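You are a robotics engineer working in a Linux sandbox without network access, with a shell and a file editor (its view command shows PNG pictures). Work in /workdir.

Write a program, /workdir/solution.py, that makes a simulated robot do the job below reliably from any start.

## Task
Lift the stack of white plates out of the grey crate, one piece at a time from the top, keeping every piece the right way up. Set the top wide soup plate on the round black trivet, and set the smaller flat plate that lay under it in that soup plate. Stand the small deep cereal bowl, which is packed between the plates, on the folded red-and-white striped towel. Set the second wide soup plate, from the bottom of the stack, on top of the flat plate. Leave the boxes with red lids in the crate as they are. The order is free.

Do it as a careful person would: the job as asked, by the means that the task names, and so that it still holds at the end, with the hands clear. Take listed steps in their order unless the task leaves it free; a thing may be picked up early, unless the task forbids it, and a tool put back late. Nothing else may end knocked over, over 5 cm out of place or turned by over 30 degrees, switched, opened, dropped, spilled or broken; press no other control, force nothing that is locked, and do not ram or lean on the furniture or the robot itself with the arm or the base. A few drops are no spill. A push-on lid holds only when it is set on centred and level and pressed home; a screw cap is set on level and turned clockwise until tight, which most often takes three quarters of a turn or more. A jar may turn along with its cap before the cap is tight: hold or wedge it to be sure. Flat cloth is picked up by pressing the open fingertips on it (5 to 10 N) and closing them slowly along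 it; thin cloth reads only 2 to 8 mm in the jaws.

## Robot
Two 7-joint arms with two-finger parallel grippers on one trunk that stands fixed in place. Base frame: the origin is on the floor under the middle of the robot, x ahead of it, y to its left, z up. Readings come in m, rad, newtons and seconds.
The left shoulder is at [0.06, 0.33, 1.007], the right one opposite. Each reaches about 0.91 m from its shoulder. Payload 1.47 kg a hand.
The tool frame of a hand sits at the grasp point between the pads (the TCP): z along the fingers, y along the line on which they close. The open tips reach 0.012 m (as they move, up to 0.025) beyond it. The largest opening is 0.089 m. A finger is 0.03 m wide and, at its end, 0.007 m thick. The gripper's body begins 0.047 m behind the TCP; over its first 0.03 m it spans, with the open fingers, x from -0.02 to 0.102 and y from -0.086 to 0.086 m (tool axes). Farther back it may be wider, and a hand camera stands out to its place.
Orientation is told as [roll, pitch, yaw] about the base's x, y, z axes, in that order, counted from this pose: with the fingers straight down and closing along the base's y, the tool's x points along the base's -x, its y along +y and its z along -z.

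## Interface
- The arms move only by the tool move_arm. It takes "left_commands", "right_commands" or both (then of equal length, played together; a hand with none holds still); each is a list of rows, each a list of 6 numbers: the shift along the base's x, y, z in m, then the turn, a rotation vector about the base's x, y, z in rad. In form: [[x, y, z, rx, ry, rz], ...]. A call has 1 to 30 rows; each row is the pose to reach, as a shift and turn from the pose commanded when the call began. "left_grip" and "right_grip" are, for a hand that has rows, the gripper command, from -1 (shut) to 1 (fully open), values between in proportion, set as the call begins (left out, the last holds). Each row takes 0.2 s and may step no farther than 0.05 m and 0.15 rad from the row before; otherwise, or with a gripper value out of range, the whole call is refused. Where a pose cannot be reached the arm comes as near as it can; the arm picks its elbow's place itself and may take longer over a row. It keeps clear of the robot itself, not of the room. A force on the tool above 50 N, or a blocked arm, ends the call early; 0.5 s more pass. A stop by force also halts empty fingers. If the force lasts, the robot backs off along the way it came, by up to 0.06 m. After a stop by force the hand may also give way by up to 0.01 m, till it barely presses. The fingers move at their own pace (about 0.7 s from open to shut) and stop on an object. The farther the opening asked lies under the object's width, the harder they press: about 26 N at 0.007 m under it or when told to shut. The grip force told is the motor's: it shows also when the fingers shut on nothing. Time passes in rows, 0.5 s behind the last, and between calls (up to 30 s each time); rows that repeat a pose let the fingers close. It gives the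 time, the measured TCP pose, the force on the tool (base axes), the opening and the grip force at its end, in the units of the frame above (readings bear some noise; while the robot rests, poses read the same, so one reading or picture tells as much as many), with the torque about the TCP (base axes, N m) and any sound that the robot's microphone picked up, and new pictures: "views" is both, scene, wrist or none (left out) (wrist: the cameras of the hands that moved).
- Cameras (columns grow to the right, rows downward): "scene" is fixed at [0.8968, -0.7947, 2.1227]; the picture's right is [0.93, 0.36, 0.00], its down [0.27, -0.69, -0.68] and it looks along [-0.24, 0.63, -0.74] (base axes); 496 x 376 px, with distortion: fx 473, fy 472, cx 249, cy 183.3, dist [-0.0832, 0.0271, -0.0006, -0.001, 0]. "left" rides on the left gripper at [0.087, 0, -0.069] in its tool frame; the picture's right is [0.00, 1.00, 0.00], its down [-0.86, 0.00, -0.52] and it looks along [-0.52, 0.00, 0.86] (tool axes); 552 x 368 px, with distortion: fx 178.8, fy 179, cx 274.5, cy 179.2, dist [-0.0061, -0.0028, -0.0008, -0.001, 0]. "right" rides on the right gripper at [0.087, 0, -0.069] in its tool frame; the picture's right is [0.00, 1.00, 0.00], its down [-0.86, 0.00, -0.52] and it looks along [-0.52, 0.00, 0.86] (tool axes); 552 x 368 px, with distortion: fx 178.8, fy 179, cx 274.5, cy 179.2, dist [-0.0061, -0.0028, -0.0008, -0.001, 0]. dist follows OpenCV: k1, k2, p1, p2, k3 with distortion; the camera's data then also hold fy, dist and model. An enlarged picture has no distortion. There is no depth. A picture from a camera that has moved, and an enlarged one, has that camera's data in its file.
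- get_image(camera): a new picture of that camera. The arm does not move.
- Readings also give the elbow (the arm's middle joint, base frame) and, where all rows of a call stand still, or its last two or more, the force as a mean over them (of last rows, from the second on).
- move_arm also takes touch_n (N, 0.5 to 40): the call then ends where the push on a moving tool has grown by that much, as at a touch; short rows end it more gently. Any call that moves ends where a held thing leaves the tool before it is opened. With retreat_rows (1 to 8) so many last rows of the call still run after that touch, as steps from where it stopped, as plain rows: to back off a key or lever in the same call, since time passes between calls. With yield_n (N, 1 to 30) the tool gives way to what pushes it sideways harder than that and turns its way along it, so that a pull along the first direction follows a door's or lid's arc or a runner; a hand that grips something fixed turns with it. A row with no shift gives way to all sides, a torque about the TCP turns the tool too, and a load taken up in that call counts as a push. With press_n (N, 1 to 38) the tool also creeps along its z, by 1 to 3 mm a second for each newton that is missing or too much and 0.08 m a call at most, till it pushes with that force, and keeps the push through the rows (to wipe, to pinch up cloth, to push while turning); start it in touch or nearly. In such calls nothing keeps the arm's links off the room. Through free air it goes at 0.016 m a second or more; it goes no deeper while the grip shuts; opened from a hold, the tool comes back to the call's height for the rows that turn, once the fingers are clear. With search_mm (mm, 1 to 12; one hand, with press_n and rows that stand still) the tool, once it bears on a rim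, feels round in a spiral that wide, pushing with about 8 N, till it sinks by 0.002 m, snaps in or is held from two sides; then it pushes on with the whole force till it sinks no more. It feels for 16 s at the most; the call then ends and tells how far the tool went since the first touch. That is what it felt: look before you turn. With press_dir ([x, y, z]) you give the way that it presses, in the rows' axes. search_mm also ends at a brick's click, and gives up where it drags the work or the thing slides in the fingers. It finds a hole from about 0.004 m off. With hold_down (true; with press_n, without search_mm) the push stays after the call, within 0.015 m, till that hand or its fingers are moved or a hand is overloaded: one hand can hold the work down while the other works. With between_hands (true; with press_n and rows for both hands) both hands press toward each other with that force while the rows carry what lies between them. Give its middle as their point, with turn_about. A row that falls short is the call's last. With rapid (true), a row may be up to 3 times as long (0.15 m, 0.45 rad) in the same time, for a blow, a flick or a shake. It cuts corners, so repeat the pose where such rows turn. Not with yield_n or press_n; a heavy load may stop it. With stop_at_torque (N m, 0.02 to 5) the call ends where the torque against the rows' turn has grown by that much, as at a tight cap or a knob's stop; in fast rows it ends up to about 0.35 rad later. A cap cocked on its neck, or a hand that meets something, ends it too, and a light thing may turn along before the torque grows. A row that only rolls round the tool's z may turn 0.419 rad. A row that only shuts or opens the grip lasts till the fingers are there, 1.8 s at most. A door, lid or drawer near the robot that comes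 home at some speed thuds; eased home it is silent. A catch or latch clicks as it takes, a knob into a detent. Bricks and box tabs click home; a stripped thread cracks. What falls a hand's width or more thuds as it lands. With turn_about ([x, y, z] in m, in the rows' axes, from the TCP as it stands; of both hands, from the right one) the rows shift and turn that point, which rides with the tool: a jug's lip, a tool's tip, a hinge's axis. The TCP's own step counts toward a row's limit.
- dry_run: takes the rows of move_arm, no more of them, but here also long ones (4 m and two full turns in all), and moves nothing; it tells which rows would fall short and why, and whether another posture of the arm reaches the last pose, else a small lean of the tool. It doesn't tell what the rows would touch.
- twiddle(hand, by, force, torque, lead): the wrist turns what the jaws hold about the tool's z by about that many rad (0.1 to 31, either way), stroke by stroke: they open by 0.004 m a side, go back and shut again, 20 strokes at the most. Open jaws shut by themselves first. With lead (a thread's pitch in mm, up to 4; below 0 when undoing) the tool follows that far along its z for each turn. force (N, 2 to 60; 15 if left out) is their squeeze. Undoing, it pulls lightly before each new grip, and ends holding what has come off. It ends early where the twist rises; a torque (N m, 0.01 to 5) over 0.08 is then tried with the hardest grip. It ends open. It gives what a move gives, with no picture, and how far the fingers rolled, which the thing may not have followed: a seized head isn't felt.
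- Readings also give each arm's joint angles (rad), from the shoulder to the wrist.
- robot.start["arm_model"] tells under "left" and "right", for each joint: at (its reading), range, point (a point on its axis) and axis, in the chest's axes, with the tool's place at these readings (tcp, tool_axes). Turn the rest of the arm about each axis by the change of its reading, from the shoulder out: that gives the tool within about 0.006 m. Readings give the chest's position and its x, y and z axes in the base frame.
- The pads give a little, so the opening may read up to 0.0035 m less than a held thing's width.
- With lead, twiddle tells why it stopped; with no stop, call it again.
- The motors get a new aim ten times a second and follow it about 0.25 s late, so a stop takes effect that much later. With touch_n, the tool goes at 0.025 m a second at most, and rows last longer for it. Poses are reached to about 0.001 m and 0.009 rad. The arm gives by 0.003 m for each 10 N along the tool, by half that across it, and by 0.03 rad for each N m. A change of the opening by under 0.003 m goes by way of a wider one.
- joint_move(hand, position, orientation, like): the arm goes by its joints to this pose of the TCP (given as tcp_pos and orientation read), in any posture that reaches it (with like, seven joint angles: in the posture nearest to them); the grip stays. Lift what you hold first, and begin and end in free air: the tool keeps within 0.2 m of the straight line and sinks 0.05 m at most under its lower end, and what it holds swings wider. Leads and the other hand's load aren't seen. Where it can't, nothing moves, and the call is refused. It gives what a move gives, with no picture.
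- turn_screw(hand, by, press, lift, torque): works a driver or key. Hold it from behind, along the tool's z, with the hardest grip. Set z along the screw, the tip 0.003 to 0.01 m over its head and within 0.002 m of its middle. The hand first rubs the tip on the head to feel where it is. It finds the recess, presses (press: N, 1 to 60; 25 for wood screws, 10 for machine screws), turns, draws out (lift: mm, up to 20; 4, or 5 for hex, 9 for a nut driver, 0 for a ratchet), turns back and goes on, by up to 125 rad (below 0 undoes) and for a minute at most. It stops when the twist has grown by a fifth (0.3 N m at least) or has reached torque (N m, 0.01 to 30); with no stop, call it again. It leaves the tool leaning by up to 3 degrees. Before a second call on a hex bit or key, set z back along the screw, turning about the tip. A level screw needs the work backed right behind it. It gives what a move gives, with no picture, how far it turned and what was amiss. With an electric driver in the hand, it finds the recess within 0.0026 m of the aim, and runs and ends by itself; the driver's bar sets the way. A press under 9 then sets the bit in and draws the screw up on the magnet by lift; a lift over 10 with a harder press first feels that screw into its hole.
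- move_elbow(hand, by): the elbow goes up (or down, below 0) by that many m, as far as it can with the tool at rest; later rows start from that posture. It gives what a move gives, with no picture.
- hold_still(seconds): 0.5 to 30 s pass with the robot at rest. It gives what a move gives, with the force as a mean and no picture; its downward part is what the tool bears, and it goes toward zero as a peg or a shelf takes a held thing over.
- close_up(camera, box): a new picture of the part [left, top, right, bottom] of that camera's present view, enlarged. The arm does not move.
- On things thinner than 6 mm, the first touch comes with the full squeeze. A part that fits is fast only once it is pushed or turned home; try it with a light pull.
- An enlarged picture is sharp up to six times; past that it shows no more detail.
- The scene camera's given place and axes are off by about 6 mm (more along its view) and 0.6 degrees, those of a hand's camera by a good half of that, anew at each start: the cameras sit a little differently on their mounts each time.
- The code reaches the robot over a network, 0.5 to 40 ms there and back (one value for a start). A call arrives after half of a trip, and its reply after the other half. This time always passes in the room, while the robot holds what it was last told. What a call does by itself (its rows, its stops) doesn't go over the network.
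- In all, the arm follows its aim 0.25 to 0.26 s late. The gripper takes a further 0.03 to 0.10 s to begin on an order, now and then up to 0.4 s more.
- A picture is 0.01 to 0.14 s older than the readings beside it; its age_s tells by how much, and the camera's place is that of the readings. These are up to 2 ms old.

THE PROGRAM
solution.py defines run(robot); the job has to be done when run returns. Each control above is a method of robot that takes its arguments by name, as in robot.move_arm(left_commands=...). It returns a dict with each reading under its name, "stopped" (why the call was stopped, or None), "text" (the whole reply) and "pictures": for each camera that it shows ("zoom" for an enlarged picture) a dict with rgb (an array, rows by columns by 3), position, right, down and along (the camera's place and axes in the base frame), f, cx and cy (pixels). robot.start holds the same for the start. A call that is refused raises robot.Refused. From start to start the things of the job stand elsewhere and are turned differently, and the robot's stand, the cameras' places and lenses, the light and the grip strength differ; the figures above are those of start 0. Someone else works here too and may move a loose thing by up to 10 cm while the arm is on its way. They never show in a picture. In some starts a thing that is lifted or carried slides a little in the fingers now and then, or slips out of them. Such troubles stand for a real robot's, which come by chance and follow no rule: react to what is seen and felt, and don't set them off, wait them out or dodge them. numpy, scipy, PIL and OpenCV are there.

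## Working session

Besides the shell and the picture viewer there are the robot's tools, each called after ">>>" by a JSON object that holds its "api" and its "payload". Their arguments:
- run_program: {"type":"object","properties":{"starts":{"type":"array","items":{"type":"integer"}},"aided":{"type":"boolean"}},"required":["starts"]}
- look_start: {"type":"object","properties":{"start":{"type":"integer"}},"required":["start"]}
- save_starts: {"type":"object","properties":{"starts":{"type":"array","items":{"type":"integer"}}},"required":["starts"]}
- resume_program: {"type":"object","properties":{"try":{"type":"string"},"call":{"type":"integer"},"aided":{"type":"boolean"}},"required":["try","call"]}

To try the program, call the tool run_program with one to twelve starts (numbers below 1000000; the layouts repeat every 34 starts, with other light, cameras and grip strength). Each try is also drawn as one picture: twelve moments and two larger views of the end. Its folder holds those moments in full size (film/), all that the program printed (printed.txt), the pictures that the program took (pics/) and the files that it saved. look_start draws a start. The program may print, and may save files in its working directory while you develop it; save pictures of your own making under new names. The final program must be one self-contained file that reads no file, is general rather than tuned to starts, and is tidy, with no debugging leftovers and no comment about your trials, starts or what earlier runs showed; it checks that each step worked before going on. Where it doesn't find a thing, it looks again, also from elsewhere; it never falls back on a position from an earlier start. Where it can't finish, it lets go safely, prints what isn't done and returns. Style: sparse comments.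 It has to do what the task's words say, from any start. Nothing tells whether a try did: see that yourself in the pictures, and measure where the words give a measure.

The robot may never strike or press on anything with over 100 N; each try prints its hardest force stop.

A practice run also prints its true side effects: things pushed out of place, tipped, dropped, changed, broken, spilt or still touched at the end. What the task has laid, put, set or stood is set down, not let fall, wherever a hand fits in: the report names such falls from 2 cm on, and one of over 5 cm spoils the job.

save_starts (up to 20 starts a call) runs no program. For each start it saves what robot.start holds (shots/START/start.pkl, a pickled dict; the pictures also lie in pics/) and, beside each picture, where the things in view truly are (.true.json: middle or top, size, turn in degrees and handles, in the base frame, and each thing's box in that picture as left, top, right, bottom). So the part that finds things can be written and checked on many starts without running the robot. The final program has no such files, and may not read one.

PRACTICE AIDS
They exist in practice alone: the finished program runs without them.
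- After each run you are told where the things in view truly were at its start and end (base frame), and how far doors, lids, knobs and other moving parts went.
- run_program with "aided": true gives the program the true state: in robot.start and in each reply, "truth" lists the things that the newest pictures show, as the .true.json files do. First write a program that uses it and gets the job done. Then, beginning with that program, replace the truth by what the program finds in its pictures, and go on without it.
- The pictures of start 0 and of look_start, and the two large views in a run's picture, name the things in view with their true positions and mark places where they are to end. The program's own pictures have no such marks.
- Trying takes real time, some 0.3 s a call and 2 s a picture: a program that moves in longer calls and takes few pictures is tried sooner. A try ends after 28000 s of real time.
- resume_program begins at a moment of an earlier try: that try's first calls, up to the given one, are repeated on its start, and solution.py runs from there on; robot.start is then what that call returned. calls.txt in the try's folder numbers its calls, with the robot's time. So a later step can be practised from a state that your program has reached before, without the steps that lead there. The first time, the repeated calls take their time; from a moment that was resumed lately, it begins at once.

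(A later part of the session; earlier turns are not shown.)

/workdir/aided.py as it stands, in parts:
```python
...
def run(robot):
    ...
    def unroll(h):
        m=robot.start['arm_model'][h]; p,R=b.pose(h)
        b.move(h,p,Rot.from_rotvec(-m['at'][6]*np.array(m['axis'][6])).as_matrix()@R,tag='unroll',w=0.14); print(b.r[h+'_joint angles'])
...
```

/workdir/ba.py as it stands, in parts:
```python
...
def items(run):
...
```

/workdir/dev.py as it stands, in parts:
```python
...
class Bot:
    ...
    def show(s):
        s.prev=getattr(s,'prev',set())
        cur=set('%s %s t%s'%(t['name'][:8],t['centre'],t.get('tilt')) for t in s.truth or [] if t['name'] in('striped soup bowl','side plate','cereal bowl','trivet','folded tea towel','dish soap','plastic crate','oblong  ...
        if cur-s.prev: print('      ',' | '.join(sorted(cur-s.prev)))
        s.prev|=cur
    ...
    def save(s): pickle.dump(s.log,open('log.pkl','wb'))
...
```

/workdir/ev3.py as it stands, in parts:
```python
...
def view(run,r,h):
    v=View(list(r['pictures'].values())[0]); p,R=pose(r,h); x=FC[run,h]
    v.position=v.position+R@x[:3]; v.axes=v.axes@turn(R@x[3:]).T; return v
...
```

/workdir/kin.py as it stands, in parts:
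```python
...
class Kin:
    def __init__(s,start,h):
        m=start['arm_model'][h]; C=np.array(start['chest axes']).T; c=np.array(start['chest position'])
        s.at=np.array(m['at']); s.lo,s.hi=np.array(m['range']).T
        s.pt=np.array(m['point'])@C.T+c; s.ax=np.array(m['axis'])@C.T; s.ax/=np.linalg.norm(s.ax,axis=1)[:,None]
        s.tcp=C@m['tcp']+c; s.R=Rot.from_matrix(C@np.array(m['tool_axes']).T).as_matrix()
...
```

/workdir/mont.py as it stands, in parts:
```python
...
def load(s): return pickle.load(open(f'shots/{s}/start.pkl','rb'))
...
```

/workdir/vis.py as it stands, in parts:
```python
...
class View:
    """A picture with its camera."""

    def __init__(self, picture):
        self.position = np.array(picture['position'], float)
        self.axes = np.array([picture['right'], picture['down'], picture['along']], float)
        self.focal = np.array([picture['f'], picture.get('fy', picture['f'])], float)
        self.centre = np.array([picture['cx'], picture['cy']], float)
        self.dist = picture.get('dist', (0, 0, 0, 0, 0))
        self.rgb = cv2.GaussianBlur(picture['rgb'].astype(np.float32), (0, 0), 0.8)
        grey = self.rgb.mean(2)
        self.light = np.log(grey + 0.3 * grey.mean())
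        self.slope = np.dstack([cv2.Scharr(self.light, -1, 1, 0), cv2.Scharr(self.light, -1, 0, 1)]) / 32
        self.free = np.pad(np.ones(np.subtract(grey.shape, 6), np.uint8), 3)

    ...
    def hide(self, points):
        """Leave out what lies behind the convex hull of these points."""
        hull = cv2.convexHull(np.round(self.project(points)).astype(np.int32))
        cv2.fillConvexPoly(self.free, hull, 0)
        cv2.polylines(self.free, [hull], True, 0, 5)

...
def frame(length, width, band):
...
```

View /workdir/view/a.png

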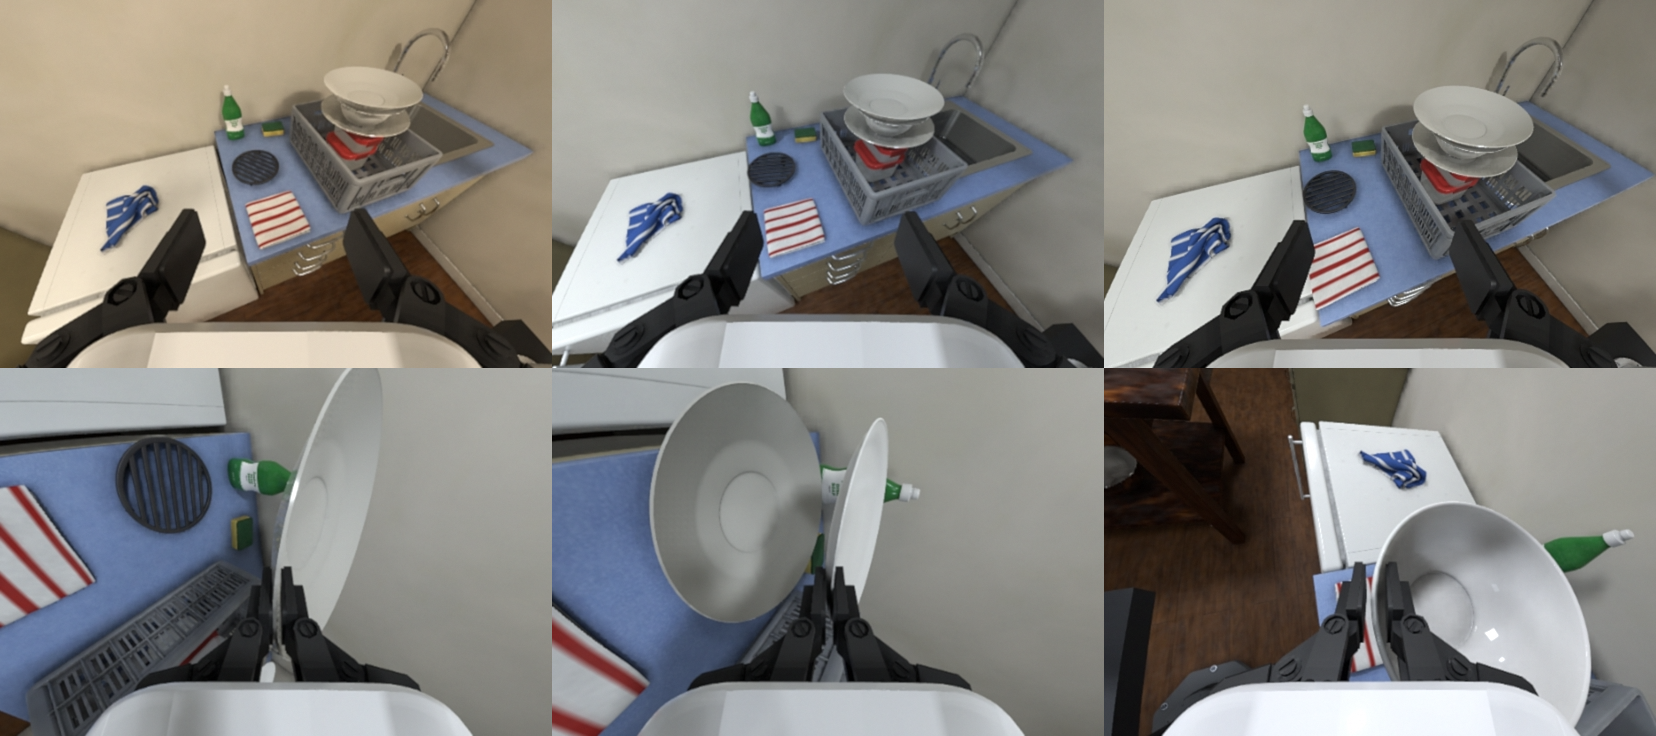

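```bash
cd /workdir && cat > job.py <<'E'
"""Unpack the crate: plates onto the trivet with the left hand, the bowl onto the towel with the right."""
from dataclasses import dataclass, field

import cv2
import numpy as np
from scipy.spatial.transform import Rotation

rad = np.radians
UP = np.array([0.0, 0.0, 1.0])
LEVEL = np.array([1.0, 1.0, 0.0])
FINGERS_DOWN = np.diag([-1.0, 1.0, -1.0])

COUNTER = 0.91
MAT_TOP = COUNTER + 0.018
CRATE_SIZE = (0.40, 0.30)
CRATE_TOP = COUNTER + 0.17
TRIVET_RADIUS = 0.09
WORK_AREA = np.array([0.8, 0.05, COUNTER])

OPEN = 0.0888
TIP = 0.0247
REACH = 0.625


class Retry(Exception):
    """A step went wrong, but can be begun again."""


class NotFound(Exception):
    """A thing is not to be seen from any side."""


# ---------------------------------------------------------------- geometry

def unit(v):
    return v / np.maximum(np.linalg.norm(v, axis=-1, keepdims=True), 1e-12)


def turn(vector):
    return Rotation.from_rotvec(vector).as_matrix()


def heading(angle):
    return np.array([np.cos(angle), np.sin(angle), 0.0])


def apart(a, b):
    return np.linalg.norm((a - b) * LEVEL)


@dataclass
class Pose:
    at: np.ndarray
    axes: np.ndarray = field(default_factory=lambda: np.eye(3))

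    def __matmul__(self, other):
        return Pose(self.place(other.at), self.axes @ other.axes)

    def __add__(self, shift):
        return Pose(self.at + shift, self.axes)

    def inverse(self):
        return Pose(-self.at @ self.axes, self.axes.T)

    def place(self, points):
        return self.at + np.asarray(points) @ self.axes.T

    def way_to(self, other):
        return np.r_[other.at - self.at, Rotation.from_matrix(other.axes @ self.axes.T).as_rotvec()]

    @property
    def z(self):
        return self.axes[:, 2]

    @property
    def tilt(self):
        return np.arccos(min(self.z[2], 1.0))


def wall_axes(azimuth, slope):
    """Down along a wall that falls toward the middle, and its normal on the inner side."""
    out = heading(azimuth)
    return -np.cos(slope) * out - np.sin(slope) * UP, -np.sin(slope) * out + np.cos(slope) * UP


def tool_axes(y, z):
    return np.column_stack([np.cross(y, z), y, z])


def lookout(camera, bearing, down):
    """Hand pose that puts its camera there, looking that way (degrees)."""
    z, _ = wall_axes(rad(bearing + 180), rad(down - 31))
    axes = tool_axes(heading(rad(bearing - 90)), z)
    return Pose(np.array(camera) - axes @ (0.087, 0, -0.069), axes)


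@dataclass
class Block:
    """An obstacle on the counter: a box with rounded upright edges, its pose at the top."""
    pose: Pose
    radius: float
    half: tuple = (0.0, 0.0)

    def clearance(self, centres, radii):
        local = self.pose.inverse().place(centres)
        side = np.abs(local[:, :2]) - self.half
        side = np.linalg.norm(np.maximum(side, 0), axis=1) + np.minimum(side.max(1), 0) - self.radius
        outside = np.hypot(np.maximum(side, 0), np.maximum(local[:, 2], 0))
        return (outside + np.minimum(np.maximum(side, local[:, 2]), 0) - radii).min()


# ---------------------------------------------------------------- vision

def sample(image, uv):
    rows = uv.reshape(-1, uv.shape[-2], 2).astype(np.float32)
    found = cv2.remap(image, rows, None, cv2.INTER_LINEAR, borderMode=cv2.BORDER_REPLICATE)
    return found.reshape(uv.shape[:-1] + image.shape[2:])


class View:
    """A picture with its camera."""

    def __init__(self, picture):
        axes = np.column_stack([picture['right'], picture['down'], picture['along']])
        self.pose = Pose(np.array(picture['position'], float), axes)
        self.focal = np.array([picture['f'], picture.get('fy', picture['f'])], float)
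        self.centre = np.array([picture['cx'], picture['cy']], float)
        self.dist = picture.get('dist', (0, 0, 0, 0, 0))
        self.rgb = cv2.GaussianBlur(picture['rgb'].astype(np.float32), (0, 0), 0.8)
        grey = self.rgb.mean(2)
        self.light = np.log(grey + 0.3 * grey.mean())
        self.slope = np.dstack([cv2.Scharr(self.light, -1, 1, 0), cv2.Scharr(self.light, -1, 0, 1)]) / 32
        self.free = np.pad(np.ones(np.subtract(grey.shape, 6), np.uint8), 3)

    def project(self, points):
        local = (points - self.pose.at) @ self.pose.axes
        x, y = np.moveaxis(np.clip(local[..., :2] / np.maximum(local[..., 2:], 1e-3), -2, 2), -1, 0)
        k1, k2, p1, p2, k3 = self.dist
        r2 = x * x + y * y
        k = 1 + r2 * (k1 + r2 * (k2 + r2 * k3))
        return self.centre + self.focal * np.stack([x * k + 2 * p1 * x * y + p2 * (r2 + 2 * x * x),
                                                    y * k + p1 * (r2 + 2 * y * y) + 2 * p2 * x * y], -1)

    def hide(self, points):
        """Leave out what lies behind the convex hull of these points."""
        hull = cv2.convexHull(np.round(self.project(points)).astype(np.int32))
        cv2.fillConvexPoly(self.free, hull, 0)
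        cv2.polylines(self.free, [hull], True, 0, 4)

    def trace(self, outline, pose):
        """Pixels of an outline, the directions to its darker side, and pixels per metre."""
        points = pose.place(outline.points)
        uv = self.project(points)
        along = unit(self.project(pose.place(outline.points + 1e-4 * outline.tangents)) - uv)
        side = np.sign((self.pose.at - pose.at) @ pose.z) if outline.flat else 1
        out = side * along[:, ::-1] * (-1, 1)
        scale = self.focal[0] / np.maximum((points - self.pose.at) @ self.pose.z, 0.02)
        return uv + out * scale[:, None] * outline.bead, out, np.median(scale)

    def edges(self, uv, out, reach):
        """For each pixel: how far along out the picture darkens, and how far to trust that (0 to 1)."""
        steps = np.arange(-reach, reach + 0.1, 0.5)
        line = uv[:, None] + steps[:, None] * out[:, None]
        slope = sample(self.slope, line)
        fall = -(slope * out[:, None]).sum(-1)
        fall[(fall < 0.9 * np.linalg.norm(slope, axis=-1)) | (sample(self.free, line) == 0)] = 0
        inner = fall[:, 1:-1]
        peak = (inner >= fall[:, :-2]) & (inner > fall[:, 2:])
        best = 1 + np.argmax(peak * np.sqrt(inner) * (1 - 0.6 * (steps[1:-1] / reach) ** 2), 1)
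        rows = np.arange(len(uv))
        a, b, c = (fall[rows, best + k] for k in (-1, 0, 1))
        offset = steps[best] + 0.25 * np.clip((a - c) / np.minimum(a - 2 * b + c, -1e-9), -1, 1)
        return offset, peak[rows, best - 1] * b * b / (b * b + 0.012 ** 2) / (1 + (2.5 * offset / reach) ** 2)

    def share(self, outline, pose, reach=3):
        """How much of the outline's unhidden part shows as an edge."""
        uv, out, _ = self.trace(outline, pose)
        return self.edges(uv, out, reach)[1].sum() / max(sample(self.free, uv).sum(), 0.45 * len(uv))


@dataclass
class Outline:
    """Edge points, brighter on the left of their tangents; bead is the radius of a rounded edge."""
    points: np.ndarray
    tangents: np.ndarray
    bead: float = 0.0
    flat: bool = True


def ring(radius, sign=1, bead=0.0):
    out = np.array([heading(a) for a in np.arange(120) * np.pi / 60])
    return Outline((radius - bead) * out, sign * np.cross(UP, out), bead)


def straight_edges(ends, flat=True):
    points = [np.linspace(a, b, 20)[2:-2] for a, b in ends]
    return Outline(np.vstack(points), np.vstack([unit(np.gradient(p, axis=0)) for p in points]), flat=flat)


def crate_outline():
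    ends = []
    for inset, order in ((0.0, 1), (0.01, -1)):
        corners = np.array([[1, 1, 0], [-1, 1, 0], [-1, -1, 0], [1, -1, 0]])[::order]
        corners = corners * np.r_[np.divide(CRATE_SIZE, 2) - inset, 0]
        ends += zip(corners, np.roll(corners, -1, 0))
    return straight_edges(ends)


def finger_outline():
    """Silhouette edges of the open fingers, in the tool frame."""
    one = np.array([[(-12.5, 0.3, 12), (12.5, 0.3, 12)], [(-15.2, 0.3, -23), (-15.2, 0.3, 10)],
                    [(15.3, 7.2, 10.5), (15.3, 7.2, -4.5)], [(15.3, 3.2, 10.9), (15.3, 6.5, 10.9)]])
    one = one / 1000 + (0, OPEN / 2, 0)
    return straight_edges([*one, *(one * (1, -1, 1))[:, ::-1]], flat=False)


def plane(centre, span, z, step):
    ticks = np.arange(-round(span / step), round(span / step) + 1) * step
    x, y = np.meshgrid(centre[0] + ticks, centre[1] + ticks)
    return np.dstack([x, y, np.full_like(x, z)])


def search(views, outline, centre, span, heights, yaw=0.0, count=3, step=0.003):
    """The level poses within span of centre where the outline matches best, as (score, pose)."""
    axes = turn(yaw * UP)
    points, inward = outline.points @ axes.T, np.cross(UP, outline.tangents @ axes.T)
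    half = int(abs(points).max() / step) + 2
    kernel = np.zeros((2 * half + 1, 2 * half + 1, 2), np.float32)
    np.add.at(kernel, tuple(np.round(points[:, 1::-1] / step).astype(int).T + half), inward[:, :2] / len(points))
    places, scores = [], []
    for z in heights:
        grid = plane(centre, span + half * step, z, step)
        total = 0
        for view in views:
            uv = view.project(grid)
            top = sample(view.light, uv)
            slope = np.dstack([cv2.Sobel(top, -1, 1, 0), cv2.Sobel(top, -1, 0, 1)]) / 8
            slope *= (sample(view.free, uv) / (np.linalg.norm(slope, axis=2) + 0.015))[..., None]
            match = sum(cv2.filter2D(slope[..., k], -1, kernel[..., k]) for k in (0, 1))
            total = total + (match + cv2.dilate(match, np.ones((3, 3)))) / (2 * len(views))
        places.append(grid[half:-half, half:-half])
        scores.append(total[half:-half, half:-half])
    places, scores = np.reshape(places, (-1, 3)), np.ravel(scores)
    found = []
    for _ in range(count):
        best = scores.argmax()
        found.append((scores[best], Pose(places[best], axes)))
        scores[np.linalg.norm(places - places[best], axis=1) < 0.03] = -1
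    return found


LOOSE = (0.02, 0.02, 0.02, 0.08, 0.08, 0.001)
LYING = (0.02, 0.02, 0.002, 0.001, 0.001, 0.05)


def fit(views, outline, pose, spread=LOOSE, first=0.008):
    """Snap an outline onto the edges near it; spread tells how freely it may shift and turn."""
    def moved(x):
        return Pose(pose.at + x[:3], turn(x[3:]) @ pose.axes)

    x = np.zeros(6)
    for reach in np.geomspace(first, min(0.002, first / 6), 6):
        normal = np.diag(np.power(spread, -2.0))
        pull = -normal @ x
        for view in views:
            uv, out, scale = view.trace(outline, moved(x))
            offset, trust = view.edges(uv, out, np.ceil(max(3, reach * scale)))
            moves = np.array([((view.trace(outline, moved(x + 1e-5 * k))[0] - uv) * out).sum(1) / 1e-5
                              for k in np.eye(6)])
            normal += (moves * trust) @ moves.T
            pull += (moves * trust) @ offset
        x += np.linalg.solve(normal, pull)
    return moved(x)


def share(views, outline, pose):
    return np.mean([view.share(outline, pose) for view in views])


def best_fit(views, outline, seeds, least, **options):
    """The fit that the views bear out best, or None if under least."""
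    fits = [fit(views, outline, seed, **options) for seed in seeds]
    shares = [share(views, outline, pose) for pose in fits]
    return fits[np.argmax(shares)] if fits and max(shares) >= least else None


def find_rim(views, outline, centre, span, heights, others=()):
    """The best rim near centre that is none of the others, or None."""
    def new(pose):
        return all(np.linalg.norm(pose.at - other.at) > 0.01 for other in others)

    seeds = [pose for _, pose in search(views, outline, centre, span, heights) if new(pose)]
    rim = best_fit(views, outline, seeds, 0.55)
    if rim is None:
        askew = [Pose(seed.at, turn(0.2 * heading(a))) for seed in seeds for a in np.arange(6) * np.pi / 3]
        rim = best_fit(views, outline, askew, 0.5, first=0.02)
    return rim if rim and new(rim) else None


def find_trivet(view, centre, span):
    outline = ring(TRIVET_RADIUS, -1)
    seeds = [pose for _, pose in search([view], outline, centre, span, [MAT_TOP - 0.002])]
    return best_fit([view], outline, seeds, 0.6, spread=LYING)


def find_crate(views, centre):
    outline = crate_outline()
    found = [search(views, outline, centre, 0.1, [CRATE_TOP], yaw, 1)[0] for yaw in rad(np.arange(-90, 90, 3))]
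    return best_fit(views, outline, [max(found, key=lambda f: f[0])[1]], 0.3, spread=LYING)


def find_towel(view, centre, span, least=0.45):
    """The middle of the patch of thin red stripes on white, or None."""
    step = 0.003
    grid = plane(centre, span + 0.1, MAT_TOP, step)
    uv = view.project(grid)
    red, green, blue = np.moveaxis(sample(view.rgb, uv) + 5, -1, 0)
    free = sample(view.free, uv)
    stripes = cv2.morphologyEx(np.log(red / green), cv2.MORPH_TOPHAT, np.ones((9, 9))) > 0.17
    stripes &= (red > 1.2 * blue) & (cv2.dilate(green, np.ones((9, 9))) > 1.3 * green)
    patch = cv2.morphologyEx(stripes * free, cv2.MORPH_CLOSE, np.ones((15, 15)))
    disc = cv2.getStructuringElement(cv2.MORPH_ELLIPSE, (55, 55)).astype(np.float32)
    score = cv2.filter2D(free * (1.5 * patch - 0.5), -1, disc / disc.sum())
    if score.max() < least:
        return None
    return Pose(grid[score > score.max() - 0.01].mean(0))


def find_bottle(view):
    """The green bottle as an obstacle, from where its foot meets the counter; None if there is none."""
    red, green, blue = np.moveaxis(view.rgb, -1, 0)
    mask = (green > 1.3 * np.maximum(red, blue) + 4) * view.free
    grid = plane(WORK_AREA, 0.7, COUNTER, 0.003)
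    count, labels, stats, _ = cv2.connectedComponentsWithStats(sample(mask, view.project(grid)))
    areas = stats[1:, cv2.CC_STAT_AREA]
    if count < 2 or areas.max() < 300:
        return None
    away = unit((grid[labels == 1 + areas.argmax()].mean(0) - view.pose.at) * LEVEL)
    points = grid[np.isin(labels, 1 + np.flatnonzero(areas > 60))] - view.pose.at * LEVEL
    depth = (points @ away)[abs(points @ np.cross(UP, away)) < 0.02].min()
    return Block(Pose(view.pose.at * LEVEL + (depth + 0.028) * away + (COUNTER + 0.225) * UP), 0.032)


# ---------------------------------------------------------------- the crockery

@dataclass
class Ware:
    radius: float
    height: float    # of the rim over the foot
    foot: float      # radius
    slope: float     # of the wall under the rim
    lip: float       # from the rim to the middle of that wall, along its normal
    bite: float      # how far the fingertips go past the rim
    opening: float
    under: float     # room left under the wall on the way in
    thickness: float

    def __post_init__(self):
        self.outline = ring(self.radius, bead=0.0015)

    def grip(self, azimuth, skew=0.0, bite=None):
        """Hand pose that pinches the wall, in the frame of the rim."""
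        down, normal = wall_axes(azimuth, self.slope)
        z = np.cos(skew) * down - np.sin(skew) * np.cross(UP, heading(azimuth))
        axes = tool_axes(normal, z)
        if skew and axes[2, 0] < 0:
            axes = tool_axes(-normal, z)
        edge = (self.radius - 0.0015) * heading(azimuth) + self.lip * normal
        return Pose(edge + ((bite or self.bite) - 0.014) * down - (TIP - 0.014) * z, axes)

    def body(self, rim):
        return rim.place(np.vstack([self.outline.points * 1.03, ring(self.foot).points - self.height * UP]))


SOUP = Ware(0.128, 0.046, 0.052, rad(35.5), 0.0017, 0.035, 0.028, 0.009, 0.004)
FLAT = Ware(0.100, 0.019, 0.060, rad(23.0), -0.001, 0.022, 0.024, 0.008, 0.004)
BOWL = Ware(0.075, 0.066, 0.035, rad(76.0), 0.0007, 0.031, 0.034, 0.0105, 0.013)


@dataclass
class Piece:
    name: str
    ware: Ware
    rim: Pose = None
    done: bool = False

    def block(self):
        return Block(Pose(self.rim.at), self.ware.radius)


# ---------------------------------------------------------------- the arms

# Spheres round the hand in the tool frame: x, y, z, radius.
HAND = np.array([[0, .018, -.03, .02], [0, -.018, -.03, .02], [0, .047, -.055, .022], [0, -.047, -.055, .022],
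                 [0, .02, -.095, .042], [0, -.02, -.095, .042], [0, 0, -.14, .045], [0, 0, -.19, .05],
                 [0, 0, -.25, .06], [.087, 0, -.078, .03]])


class Arm:
    def __init__(self, robot, side, lookouts, posture):
        self.robot, self.side, self.lookouts, self.posture = robot, side, lookouts, posture
        start = robot.start
        self.shoulder = start['chest position'] + np.dot(start['arm_model'][side]['point'][0], start['chest axes'])
        self.camera_fix = Pose(np.zeros(3))
        self.holding = False
        self.read(start)

    def read(self, reply):
        axes = Rotation.from_euler('xyz', reply[f'{self.side}_orientation']).as_matrix() @ FINGERS_DOWN
        self.pose = Pose(np.array(reply[f'{self.side}_tcp_pos'], float), axes)
        self.width = reply[f'{self.side}_gripper_width']
        self.joints = np.array(reply[f'{self.side}_joint angles'])

    def send(self, rows, width=None, touch=None):
        options = {f'{self.side}_commands': np.asarray(rows, float).tolist()}
        if width is not None:
            options[f'{self.side}_grip'] = float(np.clip(2 * width / OPEN - 1, -1, 1))
        if touch:
            options['touch_n'] = touch
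        reply = self.robot.move_arm(**options)
        self.read(reply)
        if self.holding and self.width < 0.0015:
            self.holding = False
            raise Retry('it slipped out of the fingers')
        return reply

    def move(self, goal, step=0.04, swing=0.12, width=None, touch=None):
        """Go straight to goal. With touch, tells whether something was felt on the way."""
        for _ in range(6):
            way = self.pose.way_to(goal)
            count = int(max(np.linalg.norm(way[:3]) / step, np.linalg.norm(way[3:]) / swing)) + 1
            reply = self.send(np.outer(np.arange(1, count + 1)[:30] / count, way), width, touch)
            if reply['stopped']:
                if touch:
                    return True
                raise Retry(f'the {self.side} arm was stopped: {reply["stopped"]}')
            way = self.pose.way_to(goal)
            if np.linalg.norm(way[:3]) < 0.005 and np.linalg.norm(way[3:]) < 0.04:
                return False
        raise Retry(f'the {self.side} arm falls short')

    def grip(self, width, rows=1):
        self.send(np.zeros((rows, 6)), width)

    def look(self, box=None):
        if box is None:
            view = View(self.robot.get_image(camera=self.side)['pictures'][self.side])
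        else:
            view = View(self.robot.close_up(camera=self.side, box=box)['pictures']['zoom'])
        view.pose = self.pose @ self.camera_fix @ self.pose.inverse() @ view.pose
        return view

    def see(self):
        """A picture with the hand itself left out."""
        view, w = self.look(), self.width / 2
        tip = TIP - 0.0125 * (self.width / OPEN) ** 3
        pad = [(x, y, z) for x in (-.015, .015) for y, z in ((w, tip), (w + .007, tip), (w, -.03), (w + .016, -.025))]
        link = [(x, y, z) for x in (-.015, .015) for y, z in ((w, -.02), (w + .02, -.02), (.008, -.06), (.07, -.055))]
        palm = [(.031, y, z) for y, z in ((.04, -.047), (-.04, -.047), (.06, -.07), (-.06, -.07))]
        for part in (pad, link, np.multiply(pad, (1, -1, 1)), np.multiply(link, (1, -1, 1)), palm):
            view.hide(self.pose.place(part))
        return view

    def unroll(self):
        model = self.robot.start['arm_model'][self.side]
        axis = np.dot(model['axis'][6], self.robot.start['chest axes'])
        self.move(Pose(self.pose.at, turn(-model['at'][6] * axis) @ self.pose.axes), swing=0.14, width=OPEN)

    def calibrate(self):
        """Find how the camera truly sits, from the open fingers seen against the wall."""
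        outline = finger_outline()
        for bearing, down in ((0, -4), (15, -12), (-15, 4)):
            self.move(lookout(self.lookouts[0].at + (-0.1, 0, 0.15), bearing, down))
            views = [self.look([166, 170, 386, 316])]
            seen = best_fit(views, outline, [self.pose], 0.6, spread=[0.004] * 3 + [0.005] * 3, first=0.009)
            if seen:
                self.camera_fix = seen.inverse() @ self.pose
                return
        print(f'The {self.side} camera could not be checked against the fingers.')

    def withdraw(self, index=0):
        """Rise clear of the counter and go to a lookout, with the arm in its usual posture."""
        if self.pose.at[2] < CRATE_TOP + 0.08:
            self.move(self.within_reach(self.pose + (CRATE_TOP + 0.1 - self.pose.at[2]) * UP))
        goal = self.lookouts[index]
        self.move(goal)
        self.grip(OPEN)
        if index == 0 and abs(self.joints - self.posture).max() > 0.5:
            angles = Rotation.from_matrix(goal.axes @ FINGERS_DOWN).as_euler('xyz')
            try:
                self.read(self.robot.joint_move(hand=self.side, position=goal.at.tolist(),
                                                orientation=angles.tolist(), like=self.posture))
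            except self.robot.Refused:
                pass

    def wrist(self, pose):
        way = pose.at - 0.247 * pose.z - self.shoulder
        return way - 0.076 * unit(way - (way @ pose.z) * pose.z)

    def overreach(self, pose):
        return max(0.0, np.linalg.norm(self.wrist(pose)) - REACH)

    def within_reach(self, pose):
        inward = unit((self.shoulder - pose.at) * LEVEL)
        for _ in range(30):
            if not self.overreach(pose):
                break
            pose = pose + 0.005 * inward
        return pose

    def clearance(self, pose, blocks):
        """Least distance from hand and forearm to the counter and the blocks."""
        wrist = self.wrist(pose)
        length, along = min(np.linalg.norm(wrist), 0.648), unit(wrist)
        upper = (length ** 2 + 0.298 ** 2 - 0.351 ** 2) / (2 * length)
        elbow = upper * along + np.sqrt(max(0.298 ** 2 - upper ** 2, 0)) * unit(UP - along[2] * along)
        centres = np.vstack([pose.place(HAND[:, :3]), self.shoulder + np.linspace(wrist, elbow, 5)[:3]])
        radii = np.r_[HAND[:, 3], [0.06] * 3]
        return min([(centres[:, 2] - radii).min() - COUNTER] + [b.clearance(centres, radii) for b in blocks])

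    def best_side(self, rim, grip_at, blocks, rise, preferred):
        """The azimuth on a rim that is reached best, and what speaks against it."""
        def cost(azimuth):
            pose = rim @ grip_at(azimuth)
            return (10 * self.overreach(pose + rise * UP) + 10 * max(0, 0.025 - self.clearance(pose, blocks))
                    + 0.05 * abs(azimuth - facing - preferred))

        facing = np.arctan2(*(self.shoulder - rim.at)[1::-1])
        return min((cost(a), a) for a in facing + rad(np.arange(-100, 101, 4)))[::-1]


# ---------------------------------------------------------------- the job

@dataclass
class Hold:
    """How a piece sits in the fingers."""
    arm: Arm
    ware: Ware
    azimuth: float
    skew: float
    bite: float
    droop: float = 0.0

    def grip(self, azimuth):
        return self.ware.grip(azimuth, self.skew, self.bite)


class Job:
    def __init__(self, robot):
        self.left = Arm(robot, 'left', [lookout((0.42, 0.25, 1.42), -20, 50), lookout((0.31, 0.58, 1.43), -25, 56),
                                        lookout((0.52, 0.36, 1.45), -25, 58), lookout((0.45, 0.10, 1.48), 0, 55)],
                        [0.4, -0.88, -0.14, 2.41, 0.0, 0.38, -0.11])
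        self.right = Arm(robot, 'right', [lookout((0.40, -0.40, 1.45), 35, 48), lookout((0.50, -0.45, 1.48), 40, 52)],
                         [0.59, -1.02, -0.57, 2.17, 0.22, 0.78, -0.72])
        self.top = Piece('the top soup plate', SOUP)
        self.flat = Piece('the flat plate', FLAT)
        self.bowl = Piece('the cereal bowl', BOWL)
        self.bottom = Piece('the second soup plate', SOUP)
        self.pieces = [self.top, self.flat, self.bowl, self.bottom]
        self.stack = self.crate = self.bottle = None

    # ------------------------------------------------------------ finding

    def lookouts(self, first=0):
        """Pairs of pictures from the two hands, each from another side."""
        for k in range(4):
            self.right.withdraw(k % 2)
            self.left.withdraw((first + k) % 4)
            yield self.left.see(), self.right.see()

    def seek(self, name, finder, first=0):
        for views in self.lookouts(first):
            found = finder(views)
            if found:
                return found
        raise NotFound(f'{name} was not found')

    def survey(self):
        def stack_and_crate(views):
            heights = np.arange(CRATE_TOP, CRATE_TOP + 0.2, 0.005)
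            rims = [fit(views, SOUP.outline, pose) for _, pose in search(views, SOUP.outline, WORK_AREA, 0.36, heights)]
            rims = sorted((r for r in rims if share(views, SOUP.outline, r) > 0.35), key=lambda r: r.at[2])
            if not rims or share(views, SOUP.outline, rims[-1]) < 0.5:
                return None
            self.top.rim, self.stack = rims[-1], rims[0].at
            self.bottle = find_bottle(views[0])
            return find_crate(views, self.stack)

        self.crate = Block(self.seek('the stack in its crate', stack_and_crate), 0.0, np.divide(CRATE_SIZE, 2))

    def locate(self, piece, first=0):
        """Look for a piece where it was last, then in the stack, then all over the counter."""
        outline = piece.ware.outline
        others = [p.rim for p in self.pieces if p is not piece and p.ware is piece.ware and p.done]

        def finder(views):
            low = np.arange(0, 0.055, 0.005) + COUNTER + piece.ware.height
            high = np.arange(CRATE_TOP, (self.top.rim.at[2] if not self.top.done else self.ceiling) + 0.02, 0.005)
            tries = [(views, self.stack, 0.12, high), (views[:1], WORK_AREA, 0.45, low), (views[1:], WORK_AREA, 0.45, low)]
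            if piece.rim and piece.rim.at[2] < CRATE_TOP:
                tries.insert(0, (views[:1], piece.rim.at, 0.12, low))
            elif piece.rim:
                tries.insert(0, (views, piece.rim.at, 0.12, piece.rim.at[2] + np.arange(-0.02, 0.021, 0.005)))
            for seen_in, centre, span, heights in tries:
                rim = find_rim(seen_in, outline, centre, span, heights, others)
                if rim:
                    return rim
            return None

        piece.rim = self.seek(piece.name, finder, first)

    def blocks(self, *without):
        placed = [p.block() for p in self.pieces if p.done and not any(p is w for w in without)]
        return [self.crate] + [self.bottle] * bool(self.bottle) + placed

    def find_support(self, piece, view, near):
        """Pose of what the piece goes on: trivet, towel, or the rim of the soup plate on the trivet."""
        centre, span = (near.at, 0.13) if near else (WORK_AREA, 0.45)
        if piece is self.top:
            return find_trivet(view, centre, span)
        if piece is self.bowl:
            return find_towel(view, centre, span)
        rim = find_rim([view], SOUP.outline, centre, span, [MAT_TOP + SOUP.height])
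        self.top.rim = rim or self.top.rim
        return rim

    def seat(self, piece, support):
        """Where the rim of the piece is to end."""
        if piece is self.flat or piece is self.bottom:
            return Pose(support.at + (-0.0155 if piece is self.flat else 0.0165) * UP)
        middle = support.at * LEVEL + (MAT_TOP + piece.ware.height) * UP
        blocks = self.blocks(piece, self.flat)

        def cost(spot):
            room = min(b.clearance(spot[None] * LEVEL, piece.ware.radius) for b in blocks)
            return apart(spot, middle) + 5 * max(0, 0.012 - room)

        return Pose(min(plane(middle, 0.022, middle[2], 0.002).reshape(-1, 3), key=cost))

    def measure(self, hold, views):
        """See how far the held piece has slid or sagged; gives its rim."""
        ware, hand = hold.ware, hold.arm.pose
        seeds = []
        for bite in np.arange(0.006, hold.bite + 0.005, 0.004):
            level = hand @ ware.grip(0.0, hold.skew, bite).inverse()
            edge = Pose(ware.radius * heading(0.0) + bite * wall_axes(0.0, ware.slope)[0])
            for sag in rad(np.arange(-3, 43, 3)):
                seeds.append(level @ edge @ Pose(np.zeros(3), turn((0, -sag, 0))) @ edge.inverse())
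        seeds.sort(key=lambda seed: -share(views, ware.outline, seed))
        rim = best_fit(views, ware.outline, seeds[:3], 0.3)
        if rim is None:
            return hand @ hold.grip(0.0).inverse()
        level = hand @ hold.grip(0.0).inverse()
        tips = hand.place((0, 0, TIP - 0.014)) - rim.at
        edge = rim.at + (ware.radius - 0.0015) * unit(tips - (tips @ rim.z) * rim.z)
        down = level.axes @ wall_axes(0.0, ware.slope)[0]
        hold.bite = float(np.clip((tips + rim.at - edge) @ down + 0.014, 0.005, ware.bite + 0.005))
        level = hand @ hold.grip(0.0).inverse()
        hold.droop = max(0.0, ware.body(level)[:, 2].min() - ware.body(rim)[:, 2].min())
        return rim

    # ------------------------------------------------------------ handling

    def plan_hold(self, piece, seat):
        ware, blocks = piece.ware, self.blocks(piece)
        if piece is not self.bowl:
            preferred = rad(20 if piece is self.top else -20)
            azimuth, _ = self.left.best_side(piece.rim, ware.grip, blocks, 0.04, preferred)
            return Hold(self.left, ware, azimuth, 0.0, ware.bite)
        options = []
        for skew in rad(np.arange(25, 56, 5)):
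            def grip_at(azimuth):
                return ware.grip(azimuth, skew)
            azimuth, here = self.right.best_side(piece.rim, grip_at, blocks, 0.07, rad(-30))
            _, there = self.right.best_side(seat, grip_at, blocks, 0.18, rad(-30))
            options.append((here + there + 0.1 * skew, azimuth, skew))
        return Hold(self.right, ware, *min(options)[1:], ware.bite)

    def pick(self, piece, hold):
        arm, ware = hold.arm, hold.ware

        def approach(back):
            down, normal = wall_axes(hold.azimuth, ware.slope)
            lift = (ware.opening - ware.thickness) / 2 - ware.under
            return piece.rim @ (hold.grip(hold.azimuth) + lift * normal + -back * down)

        above = approach(ware.bite + 0.05) + 0.04 * UP
        if above.at[2] < CRATE_TOP + 0.1:
            arm.move(arm.within_reach(above + (CRATE_TOP + 0.15 - above.at[2]) * UP))
        arm.move(arm.within_reach(above), width=ware.opening)
        for back in (ware.bite + 0.015, ware.bite + 0.002):
            rim = best_fit([arm.see()], ware.outline, [piece.rim], 0.5, first=0.012)
            if rim is None or np.linalg.norm(rim.at - piece.rim.at) > 0.02:
                raise Retry('it is not where it was')
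            piece.rim = rim
            arm.move(approach(back), step=0.02)
        if arm.move(approach(0), step=0.005, touch=3.5) and np.linalg.norm(approach(0).at - arm.pose.at) > 0.008:
            arm.move(approach(ware.bite + 0.03), step=0.01)
            raise Retry('the fingers met something on the way in')
        arm.grip(ware.thickness + 0.008)
        arm.grip(0.0, rows=3)
        if not 0.002 < arm.width < ware.thickness + 0.006:
            self.let_go(hold)
            raise Retry('the fingers did not close on the rim')
        arm.holding = True

    def lift(self, piece, hold, insist):
        """Lift the piece a little; if it slides, put it back for a new grip."""
        arm = hold.arm
        arm.move(arm.pose + 0.035 * UP, step=0.008)
        rim = self.measure(hold, [self.left.see(), self.right.see()])
        if not insist and (hold.bite < hold.ware.bite - 0.007 or hold.droop > 0.015):
            arm.move(piece.rim @ hold.grip(hold.azimuth), step=0.003, touch=5)
            self.let_go(hold)
            raise Retry('it slid in the fingers')
        return rim

    def carry(self, piece, hold, support):
        """Bring the piece over its support, which is looked at anew on the way. Gives the seat."""
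        arm, nested = hold.arm, piece is self.flat or piece is self.bottom
        tilt = rad(11 if piece is self.flat else 6 if nested else 0)
        blocks = self.blocks(piece, self.flat, *[self.top] * nested)
        height = max(piece.rim.at[2], CRATE_TOP + 0.04) + 0.12

        def tilted(azimuth):
            return Pose(np.zeros(3), turn(tilt * np.cross(heading(azimuth), UP))) @ hold.grip(azimuth)

        arm.move(arm.within_reach(Pose(piece.rim.at * LEVEL + height * UP) @ tilted(hold.azimuth)), step=0.02)
        for rise in (0.27, 0.12, 0.12, 0.12):
            seat = self.seat(piece, support)
            hold.azimuth, _ = arm.best_side(seat, tilted, blocks, 0.15, rad(-28))
            goal = seat @ tilted(hold.azimuth) + (rise + hold.droop * (rise < 0.2)) * UP
            arm.move(arm.within_reach(goal), step=0.02)
            views = [self.left.see(), self.right.see()]
            rim = self.measure(hold, views)
            views[0].hide(hold.ware.body(rim))
            seen = self.find_support(piece, views[0], support)
            moved = seen and apart(seen.at, support.at) > 0.012
            support = seen or support
            if rise < 0.2 and not moved:
                break
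        seat = self.seat(piece, support)
        lean = (hold.ware.foot if piece is self.bottom else hold.ware.radius if nested else 0) * np.sin(tilt)
        return support, seat @ tilted(hold.azimuth) + lean * UP

    def set_down(self, hold, goal):
        arm = hold.arm
        arm.move(goal + (0.025 + hold.droop) * UP, step=0.02)
        for _ in range(4):
            touched = arm.move(goal + -0.022 * UP, step=0.003, touch=2.5)
            if not touched or arm.pose.at[2] < goal.at[2] + 0.008:
                break

    def let_go(self, hold):
        arm, ware = hold.arm, hold.ware
        arm.holding = False
        arm.grip(ware.thickness + 0.016, rows=2)
        down = (arm.pose @ hold.grip(0.0).inverse()).axes @ wall_axes(0.0, ware.slope)[0]
        arm.move(arm.pose + -(hold.bite + 0.02) * down, step=0.01)

    def let_in(self, piece, hold, below):
        """Let a tilted plate down into the one below over the lower finger, and draw that out along the wall."""
        arm, out = hold.arm, heading(hold.azimuth)

        def finger(point, slope, width, behind=0.0):
            down, normal = wall_axes(hold.azimuth, slope)
            return Pose(point - (TIP - behind) * down + width / 2 * normal, tool_axes(normal, down))

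        def over_wall(radius, gap):
            return below.at + radius * out + ((radius - SOUP.radius) * np.tan(SOUP.slope) + gap) * UP

        arm.holding = False
        edge = arm.pose.place((0, -arm.width / 2, TIP - hold.bite))
        arm.move(finger(edge, np.arcsin(-arm.pose.z[2]), 0.012, hold.bite), width=0.012)
        if piece is self.flat:
            arm.move(finger(edge - 0.003 * UP, rad(48), 0.012, hold.bite), swing=0.05)
            arm.move(finger(edge - 0.003 * UP, rad(48), 0.026, hold.bite), width=0.026)
            path = [(0.090, 0.017, 62, 0.026), (0.110, 0.017, 62, 0.026)]
        else:
            path = [(0.112, 0.020, 45, 0.016), (0.132, 0.018, 50, 0.016)]
        for radius, gap, slope, width in path:
            arm.move(finger(over_wall(radius, gap), rad(slope), width), step=0.003, swing=0.05, width=width)
        arm.move(arm.pose + -0.03 * arm.pose.z, step=0.01)

    def shift(self, piece):
        """Bring one piece to its place, trying again where a step fails."""
        first = int(piece is self.bowl)
        support, trouble = None, 'it does not sit right'
        for attempt in range(7):
            try:
                self.locate(piece, first)
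                if not (support and piece.rim.at[2] < CRATE_TOP):
                    support = self.seek('its place', lambda views: self.find_support(piece, views[0], None), first)
                seat = self.seat(piece, support)
                if np.linalg.norm(piece.rim.at - seat.at) < 0.025 and piece.rim.tilt < rad(10):
                    piece.done = True
                    return
                hold = self.plan_hold(piece, seat)
                if piece is self.bowl:
                    self.left.withdraw(1)
                self.pick(piece, hold)
                self.lift(piece, hold, insist=attempt >= 3)
                support, goal = self.carry(piece, hold, support)
                self.set_down(hold, goal)
                piece.rim = self.seat(piece, support)
                if piece is self.flat or piece is self.bottom:
                    self.let_in(piece, hold, support)
                else:
                    self.let_go(hold)
            except Retry as error:
                trouble = str(error)
                print(f'{piece.name}: {trouble}')
        raise NotFound(trouble)

    def run(self):
        for arm in (self.right, self.left):
            arm.unroll()
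            arm.move(arm.lookouts[0])
            arm.calibrate()
        self.survey()
        self.ceiling = self.top.rim.at[2]
        for piece in self.pieces:
            self.shift(piece)


def run(robot):
    Job(robot).run()
E
cat > wrap.py <<'E'
"""development wrapper: runs job.py, logs calls and the truth (never passed on to the job)"""
import sys,pickle,inspect,time,traceback,numpy as np
sys.path.insert(0,'/workdir')
import job
np.set_printoptions(precision=3,suppress=True,linewidth=200)
NAMES=('striped soup bowl','side plate','cereal bowl','trivet','folded tea towel','dish soap','plastic crate','oblong box lid','square box lid')
class Proxy:
    def __init__(s,robot): s.robot=robot; s.start=robot.start; s.Refused=robot.Refused; s.log=[]; s.prev=set(); s.n=0; s.state=robot.start
    def __getattr__(s,name):
        def call(**kw):
            who=[f.function for f in inspect.stack(0)[1:] if f.filename.endswith('job.py') and f.function not in('send','move','look','see','run','shift','<lambda>')]
            tag='<'.join(who[:2]); s.n+=1
            r=getattr(s.robot,name)(**kw)
            if 'clock' in r:
                s.state=r; h=kw.get('hand') or ('left' if 'left_commands' in kw else 'right')
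                ex={k[:34]:str(v)[:70] for k,v in r.items() if 'joints allow' not in k and not k.startswith(('left_','right_','chest')) and k not in('text','truth','pictures','clock','stopped')}
                if ex or not tag.startswith(('withdraw','grip<withdraw','unroll','calibrate')) or name=='joint_move':
                    print(s.n,'%.0f'%r['clock'],h[0],tag if name=='move_arm' else name,r[h+'_tcp_pos'],'F',r[h+'_wrist_force'],'T%.2f'%np.linalg.norm(r[h+'_torque']),'w',r[h+'_gripper_width'],'q56',np.round(r[h+'_joint angles'][4:6],1),ex or '')
            if r.get('pictures'):
                s.log.append(dict(r,state=s.state,tag=tag,n=s.n,cam=kw.get('camera')))
                cur=set('%s %s t%s'%(t['name'][:8],t['centre'],t.get('tilt')) for t in r.get('truth') or [] if t['name'] in NAMES)
                if cur-s.prev: print('      ',' | '.join(sorted(cur-s.prev)))
                s.prev|=cur
            return {k:v for k,v in r.items() if k!='truth'}
        return call
def spy(owner,name,show):
    f=getattr(owner,name)
    def g(*a,**k):
        r=f(*a,**k); t=show(a,r)
        if t: print('   ~',name,t)
        return r
    setattr(owner,name,g)
P=lambda p:'None' if p is None else '%s t%.0f'%(np.round(p.at,4).tolist(),np.degrees(p.tilt))
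def run(robot):
    sys.stdout=open('trace.txt','w',buffering=1)
    spy(job,'best_fit',lambda a,r:P(r)+(' %s'%np.array([v.share(a[1],r) for v in a[0]]) if r else '')+' r%.3f'%np.linalg.norm(a[1].points[0]))
    spy(job,'find_towel',lambda a,r:P(r)); spy(job,'find_bottle',lambda a,r:r and P(r.pose))
    spy(job.Job,'measure',lambda a,r:'bite %.4f droop %.3f'%(a[1].bite,a[1].droop))
    spy(job.Job,'plan_hold',lambda a,r:'az %.0f skew %.0f'%(np.degrees(r.azimuth)%360,np.degrees(r.skew)))
    p=Proxy(robot)
    try: job.run(p)
    except Exception: traceback.print_exc(file=sys.stdout); raise
    finally: pickle.dump(p.log,open('log.pkl','wb'))
E
cat > solution.py <<'E'
import sys; sys.path.insert(0,'/workdir')
from wrap import run
E
cat > ev5.py <<'E'
import pickle,time
from job import *
import job
np.set_printoptions(precision=2,suppress=True,linewidth=200)
FC=pickle.load(open('fc.pkl','rb'))
class Rb:
    def __init__(s): s.start=pickle.load(open('shots/1/start.pkl','rb'))
    def get_image(s,camera): return s.r
    def close_up(s,camera,box): return s.r
for run in sorted({k[0] for k in FC}):
    log=pickle.load(open(run+'/log.pkl','rb')); T={}
    for r in log[:10]:
        for t in r['truth']: T[t['name']]=t
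    rb=Rb(); J=Job(rb); s=run[9:]; V=[]
    for arm,i,k in((J.left,6,4),(J.right,3,1)):
        rb.r=log[i]; arm.read(rb.r['state']); arm.move=lambda *a,**k:0; arm.calibrate()
        x=FC[run,arm.side]; s+=' %s'%((arm.camera_fix.at-x[:3]-np.cross(x[3:],-np.array([.087,0,-.069])))*1e3)
        rb.r=log[k]; arm.read(rb.r['state']); V.append(arm.see())
    J.lookouts=lambda first=0:[V]; t0=time.time(); J.survey(); c0=np.array(T['cereal bowl']['centre']); e=lambda a,b:np.round((a-b)*1e3)
    t=find_towel(V[0],WORK_AREA,.45); tv=find_trivet(V[0],WORK_AREA,.45)
    print(s,'top',e(J.top.rim.at,c0),'%.2f'%share(V,SOUP.outline,J.top.rim),'stack',e(J.stack,c0),'crate',e(J.crate.pose.at,c0)[:2],'bottle',e(J.bottle.pose.at,c0+[.31,.36,0])[:2],'towel',t and e(t.at,T['folded tea towel']['centre'])[:2],'triv',e(tv.at,T['trivet']['centre'])[:2],'%.1f'%(time.time()-t0))
from PIL import Image
rb.r=log[11]; J.left.read(rb.r['state']); V.append(J.left.see())
Image.fromarray(np.hstack([(v.rgb*np.where(v.free[...,None],1,[1,.5,.5])+np.where(v.free[...,None],0,[40,0,0])).clip(0,255).astype(np.uint8) for v in V])).save('view/a.png')
E
python ev5.py
```

```text
start0 [ 0.04  0.01 -0.08] [ 0.05  0.02 -0.1 ] top [ 7.  7. 82.] 0.77 stack [-2.  2.  6.] crate [-1.  2.] bottle [17. -0.] towel [0. 1.] triv [-0. -0.] 7.3
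start2 [ 0.05  0.01 -0.09] [ 0.05  0.02 -0.08] top [ 8.  6. 81.] 0.68 stack [-0.  1.  4.] crate [0. 0.] bottle [18.  1.] towel [2. 4.] triv [2. 2.] 7.1
start10 [ 0.05  0.02 -0.1 ] [ 0.04  0.01 -0.11] top [ 8.  7. 81.] 0.83 stack [-1.  2.  5.] crate [-0.  2.] bottle [16. -1.] towel [-0.  1.] triv [ 1. -1.] 7.4
start12 [ 0.04  0.01 -0.09] [ 0.05  0.04 -0.1 ] top [ 7.  7. 81.] 0.74 stack [-2.  2.  6.] crate [-2.  2.] bottle [24.  1.] towel [-5.  2.] triv [-4. -3.] 7.7
start13 [ 0.05  0.01 -0.1 ] [-3.61  2.33  3.97] top [ 9.  7. 80.] 0.73 stack [-0.  2.  4.] crate [-1.  2.] bottle [17.  3.] towel [-5. -3.] triv [0. 1.] 6.9
start3 [ 0.06 -0.03 -0.09] [ 0.06  0.01 -0.11] top [ 8.  6. 79.] 0.80 stack [-1. -0.  4.] crate [-1.  1.] bottle [ 8. -1.] towel [-6. -1.] triv [-6. -0.] 7.5
start4 [ 0.06  0.02 -0.09] [ 0.04 -0.02 -0.08] top [ 8.  5. 81.] 0.71 stack [-0.  0.  5.] crate [-0.  1.] bottle [17. -1.] towel [-1.  1.] triv [ 2. -0.] 7.5
start5 [ 0.06  0.02 -0.11] [ 0.06  0.   -0.06] top [ 7.  7. 81.] 0.79 stack [-1.  1.  5.] crate [-1.  3.] bottle [17. -0.] towel [-5. -1.] triv [-0. -1.] 7.7
start6 [ 0.05 -0.02 -0.09] [ 0.05  0.02 -0.09] top [ 5.  4. 81.] 0.71 stack [-3. -1.  5.] crate [-2. -0.] bottle [15. -4.] towel [-4. -1.] triv [-0. -3.] 8.3
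start7 [ 0.05 -0.   -0.09] [ 0.06  0.03 -0.08] top [ 5.  6. 81.] 0.80 stack [-3.  1.  5.] crate [-3.  2.] bottle [12. -1.] towel [-6.  1.] triv [-2. -1.] 8.2
start8 [ 0.05  0.02 -0.11] [ 0.06 -0.01 -0.08] top [ 8.  5. 82.] 0.75 stack [-0.  1.  6.] crate [0. 1.] bottle [25. -1.] towel [-1.  1.] triv [ 3. -1.] 8.2
start9 [ 0.06  0.01 -0.08] [ 0.03  0.04 -0.1 ] top [ 8.  7. 83.] 0.83 stack [-1.  3.  8.] crate [-0.  3.] bottle [20.  1.] towel [-2.  3.] triv [-2.  1.] 7.9
```

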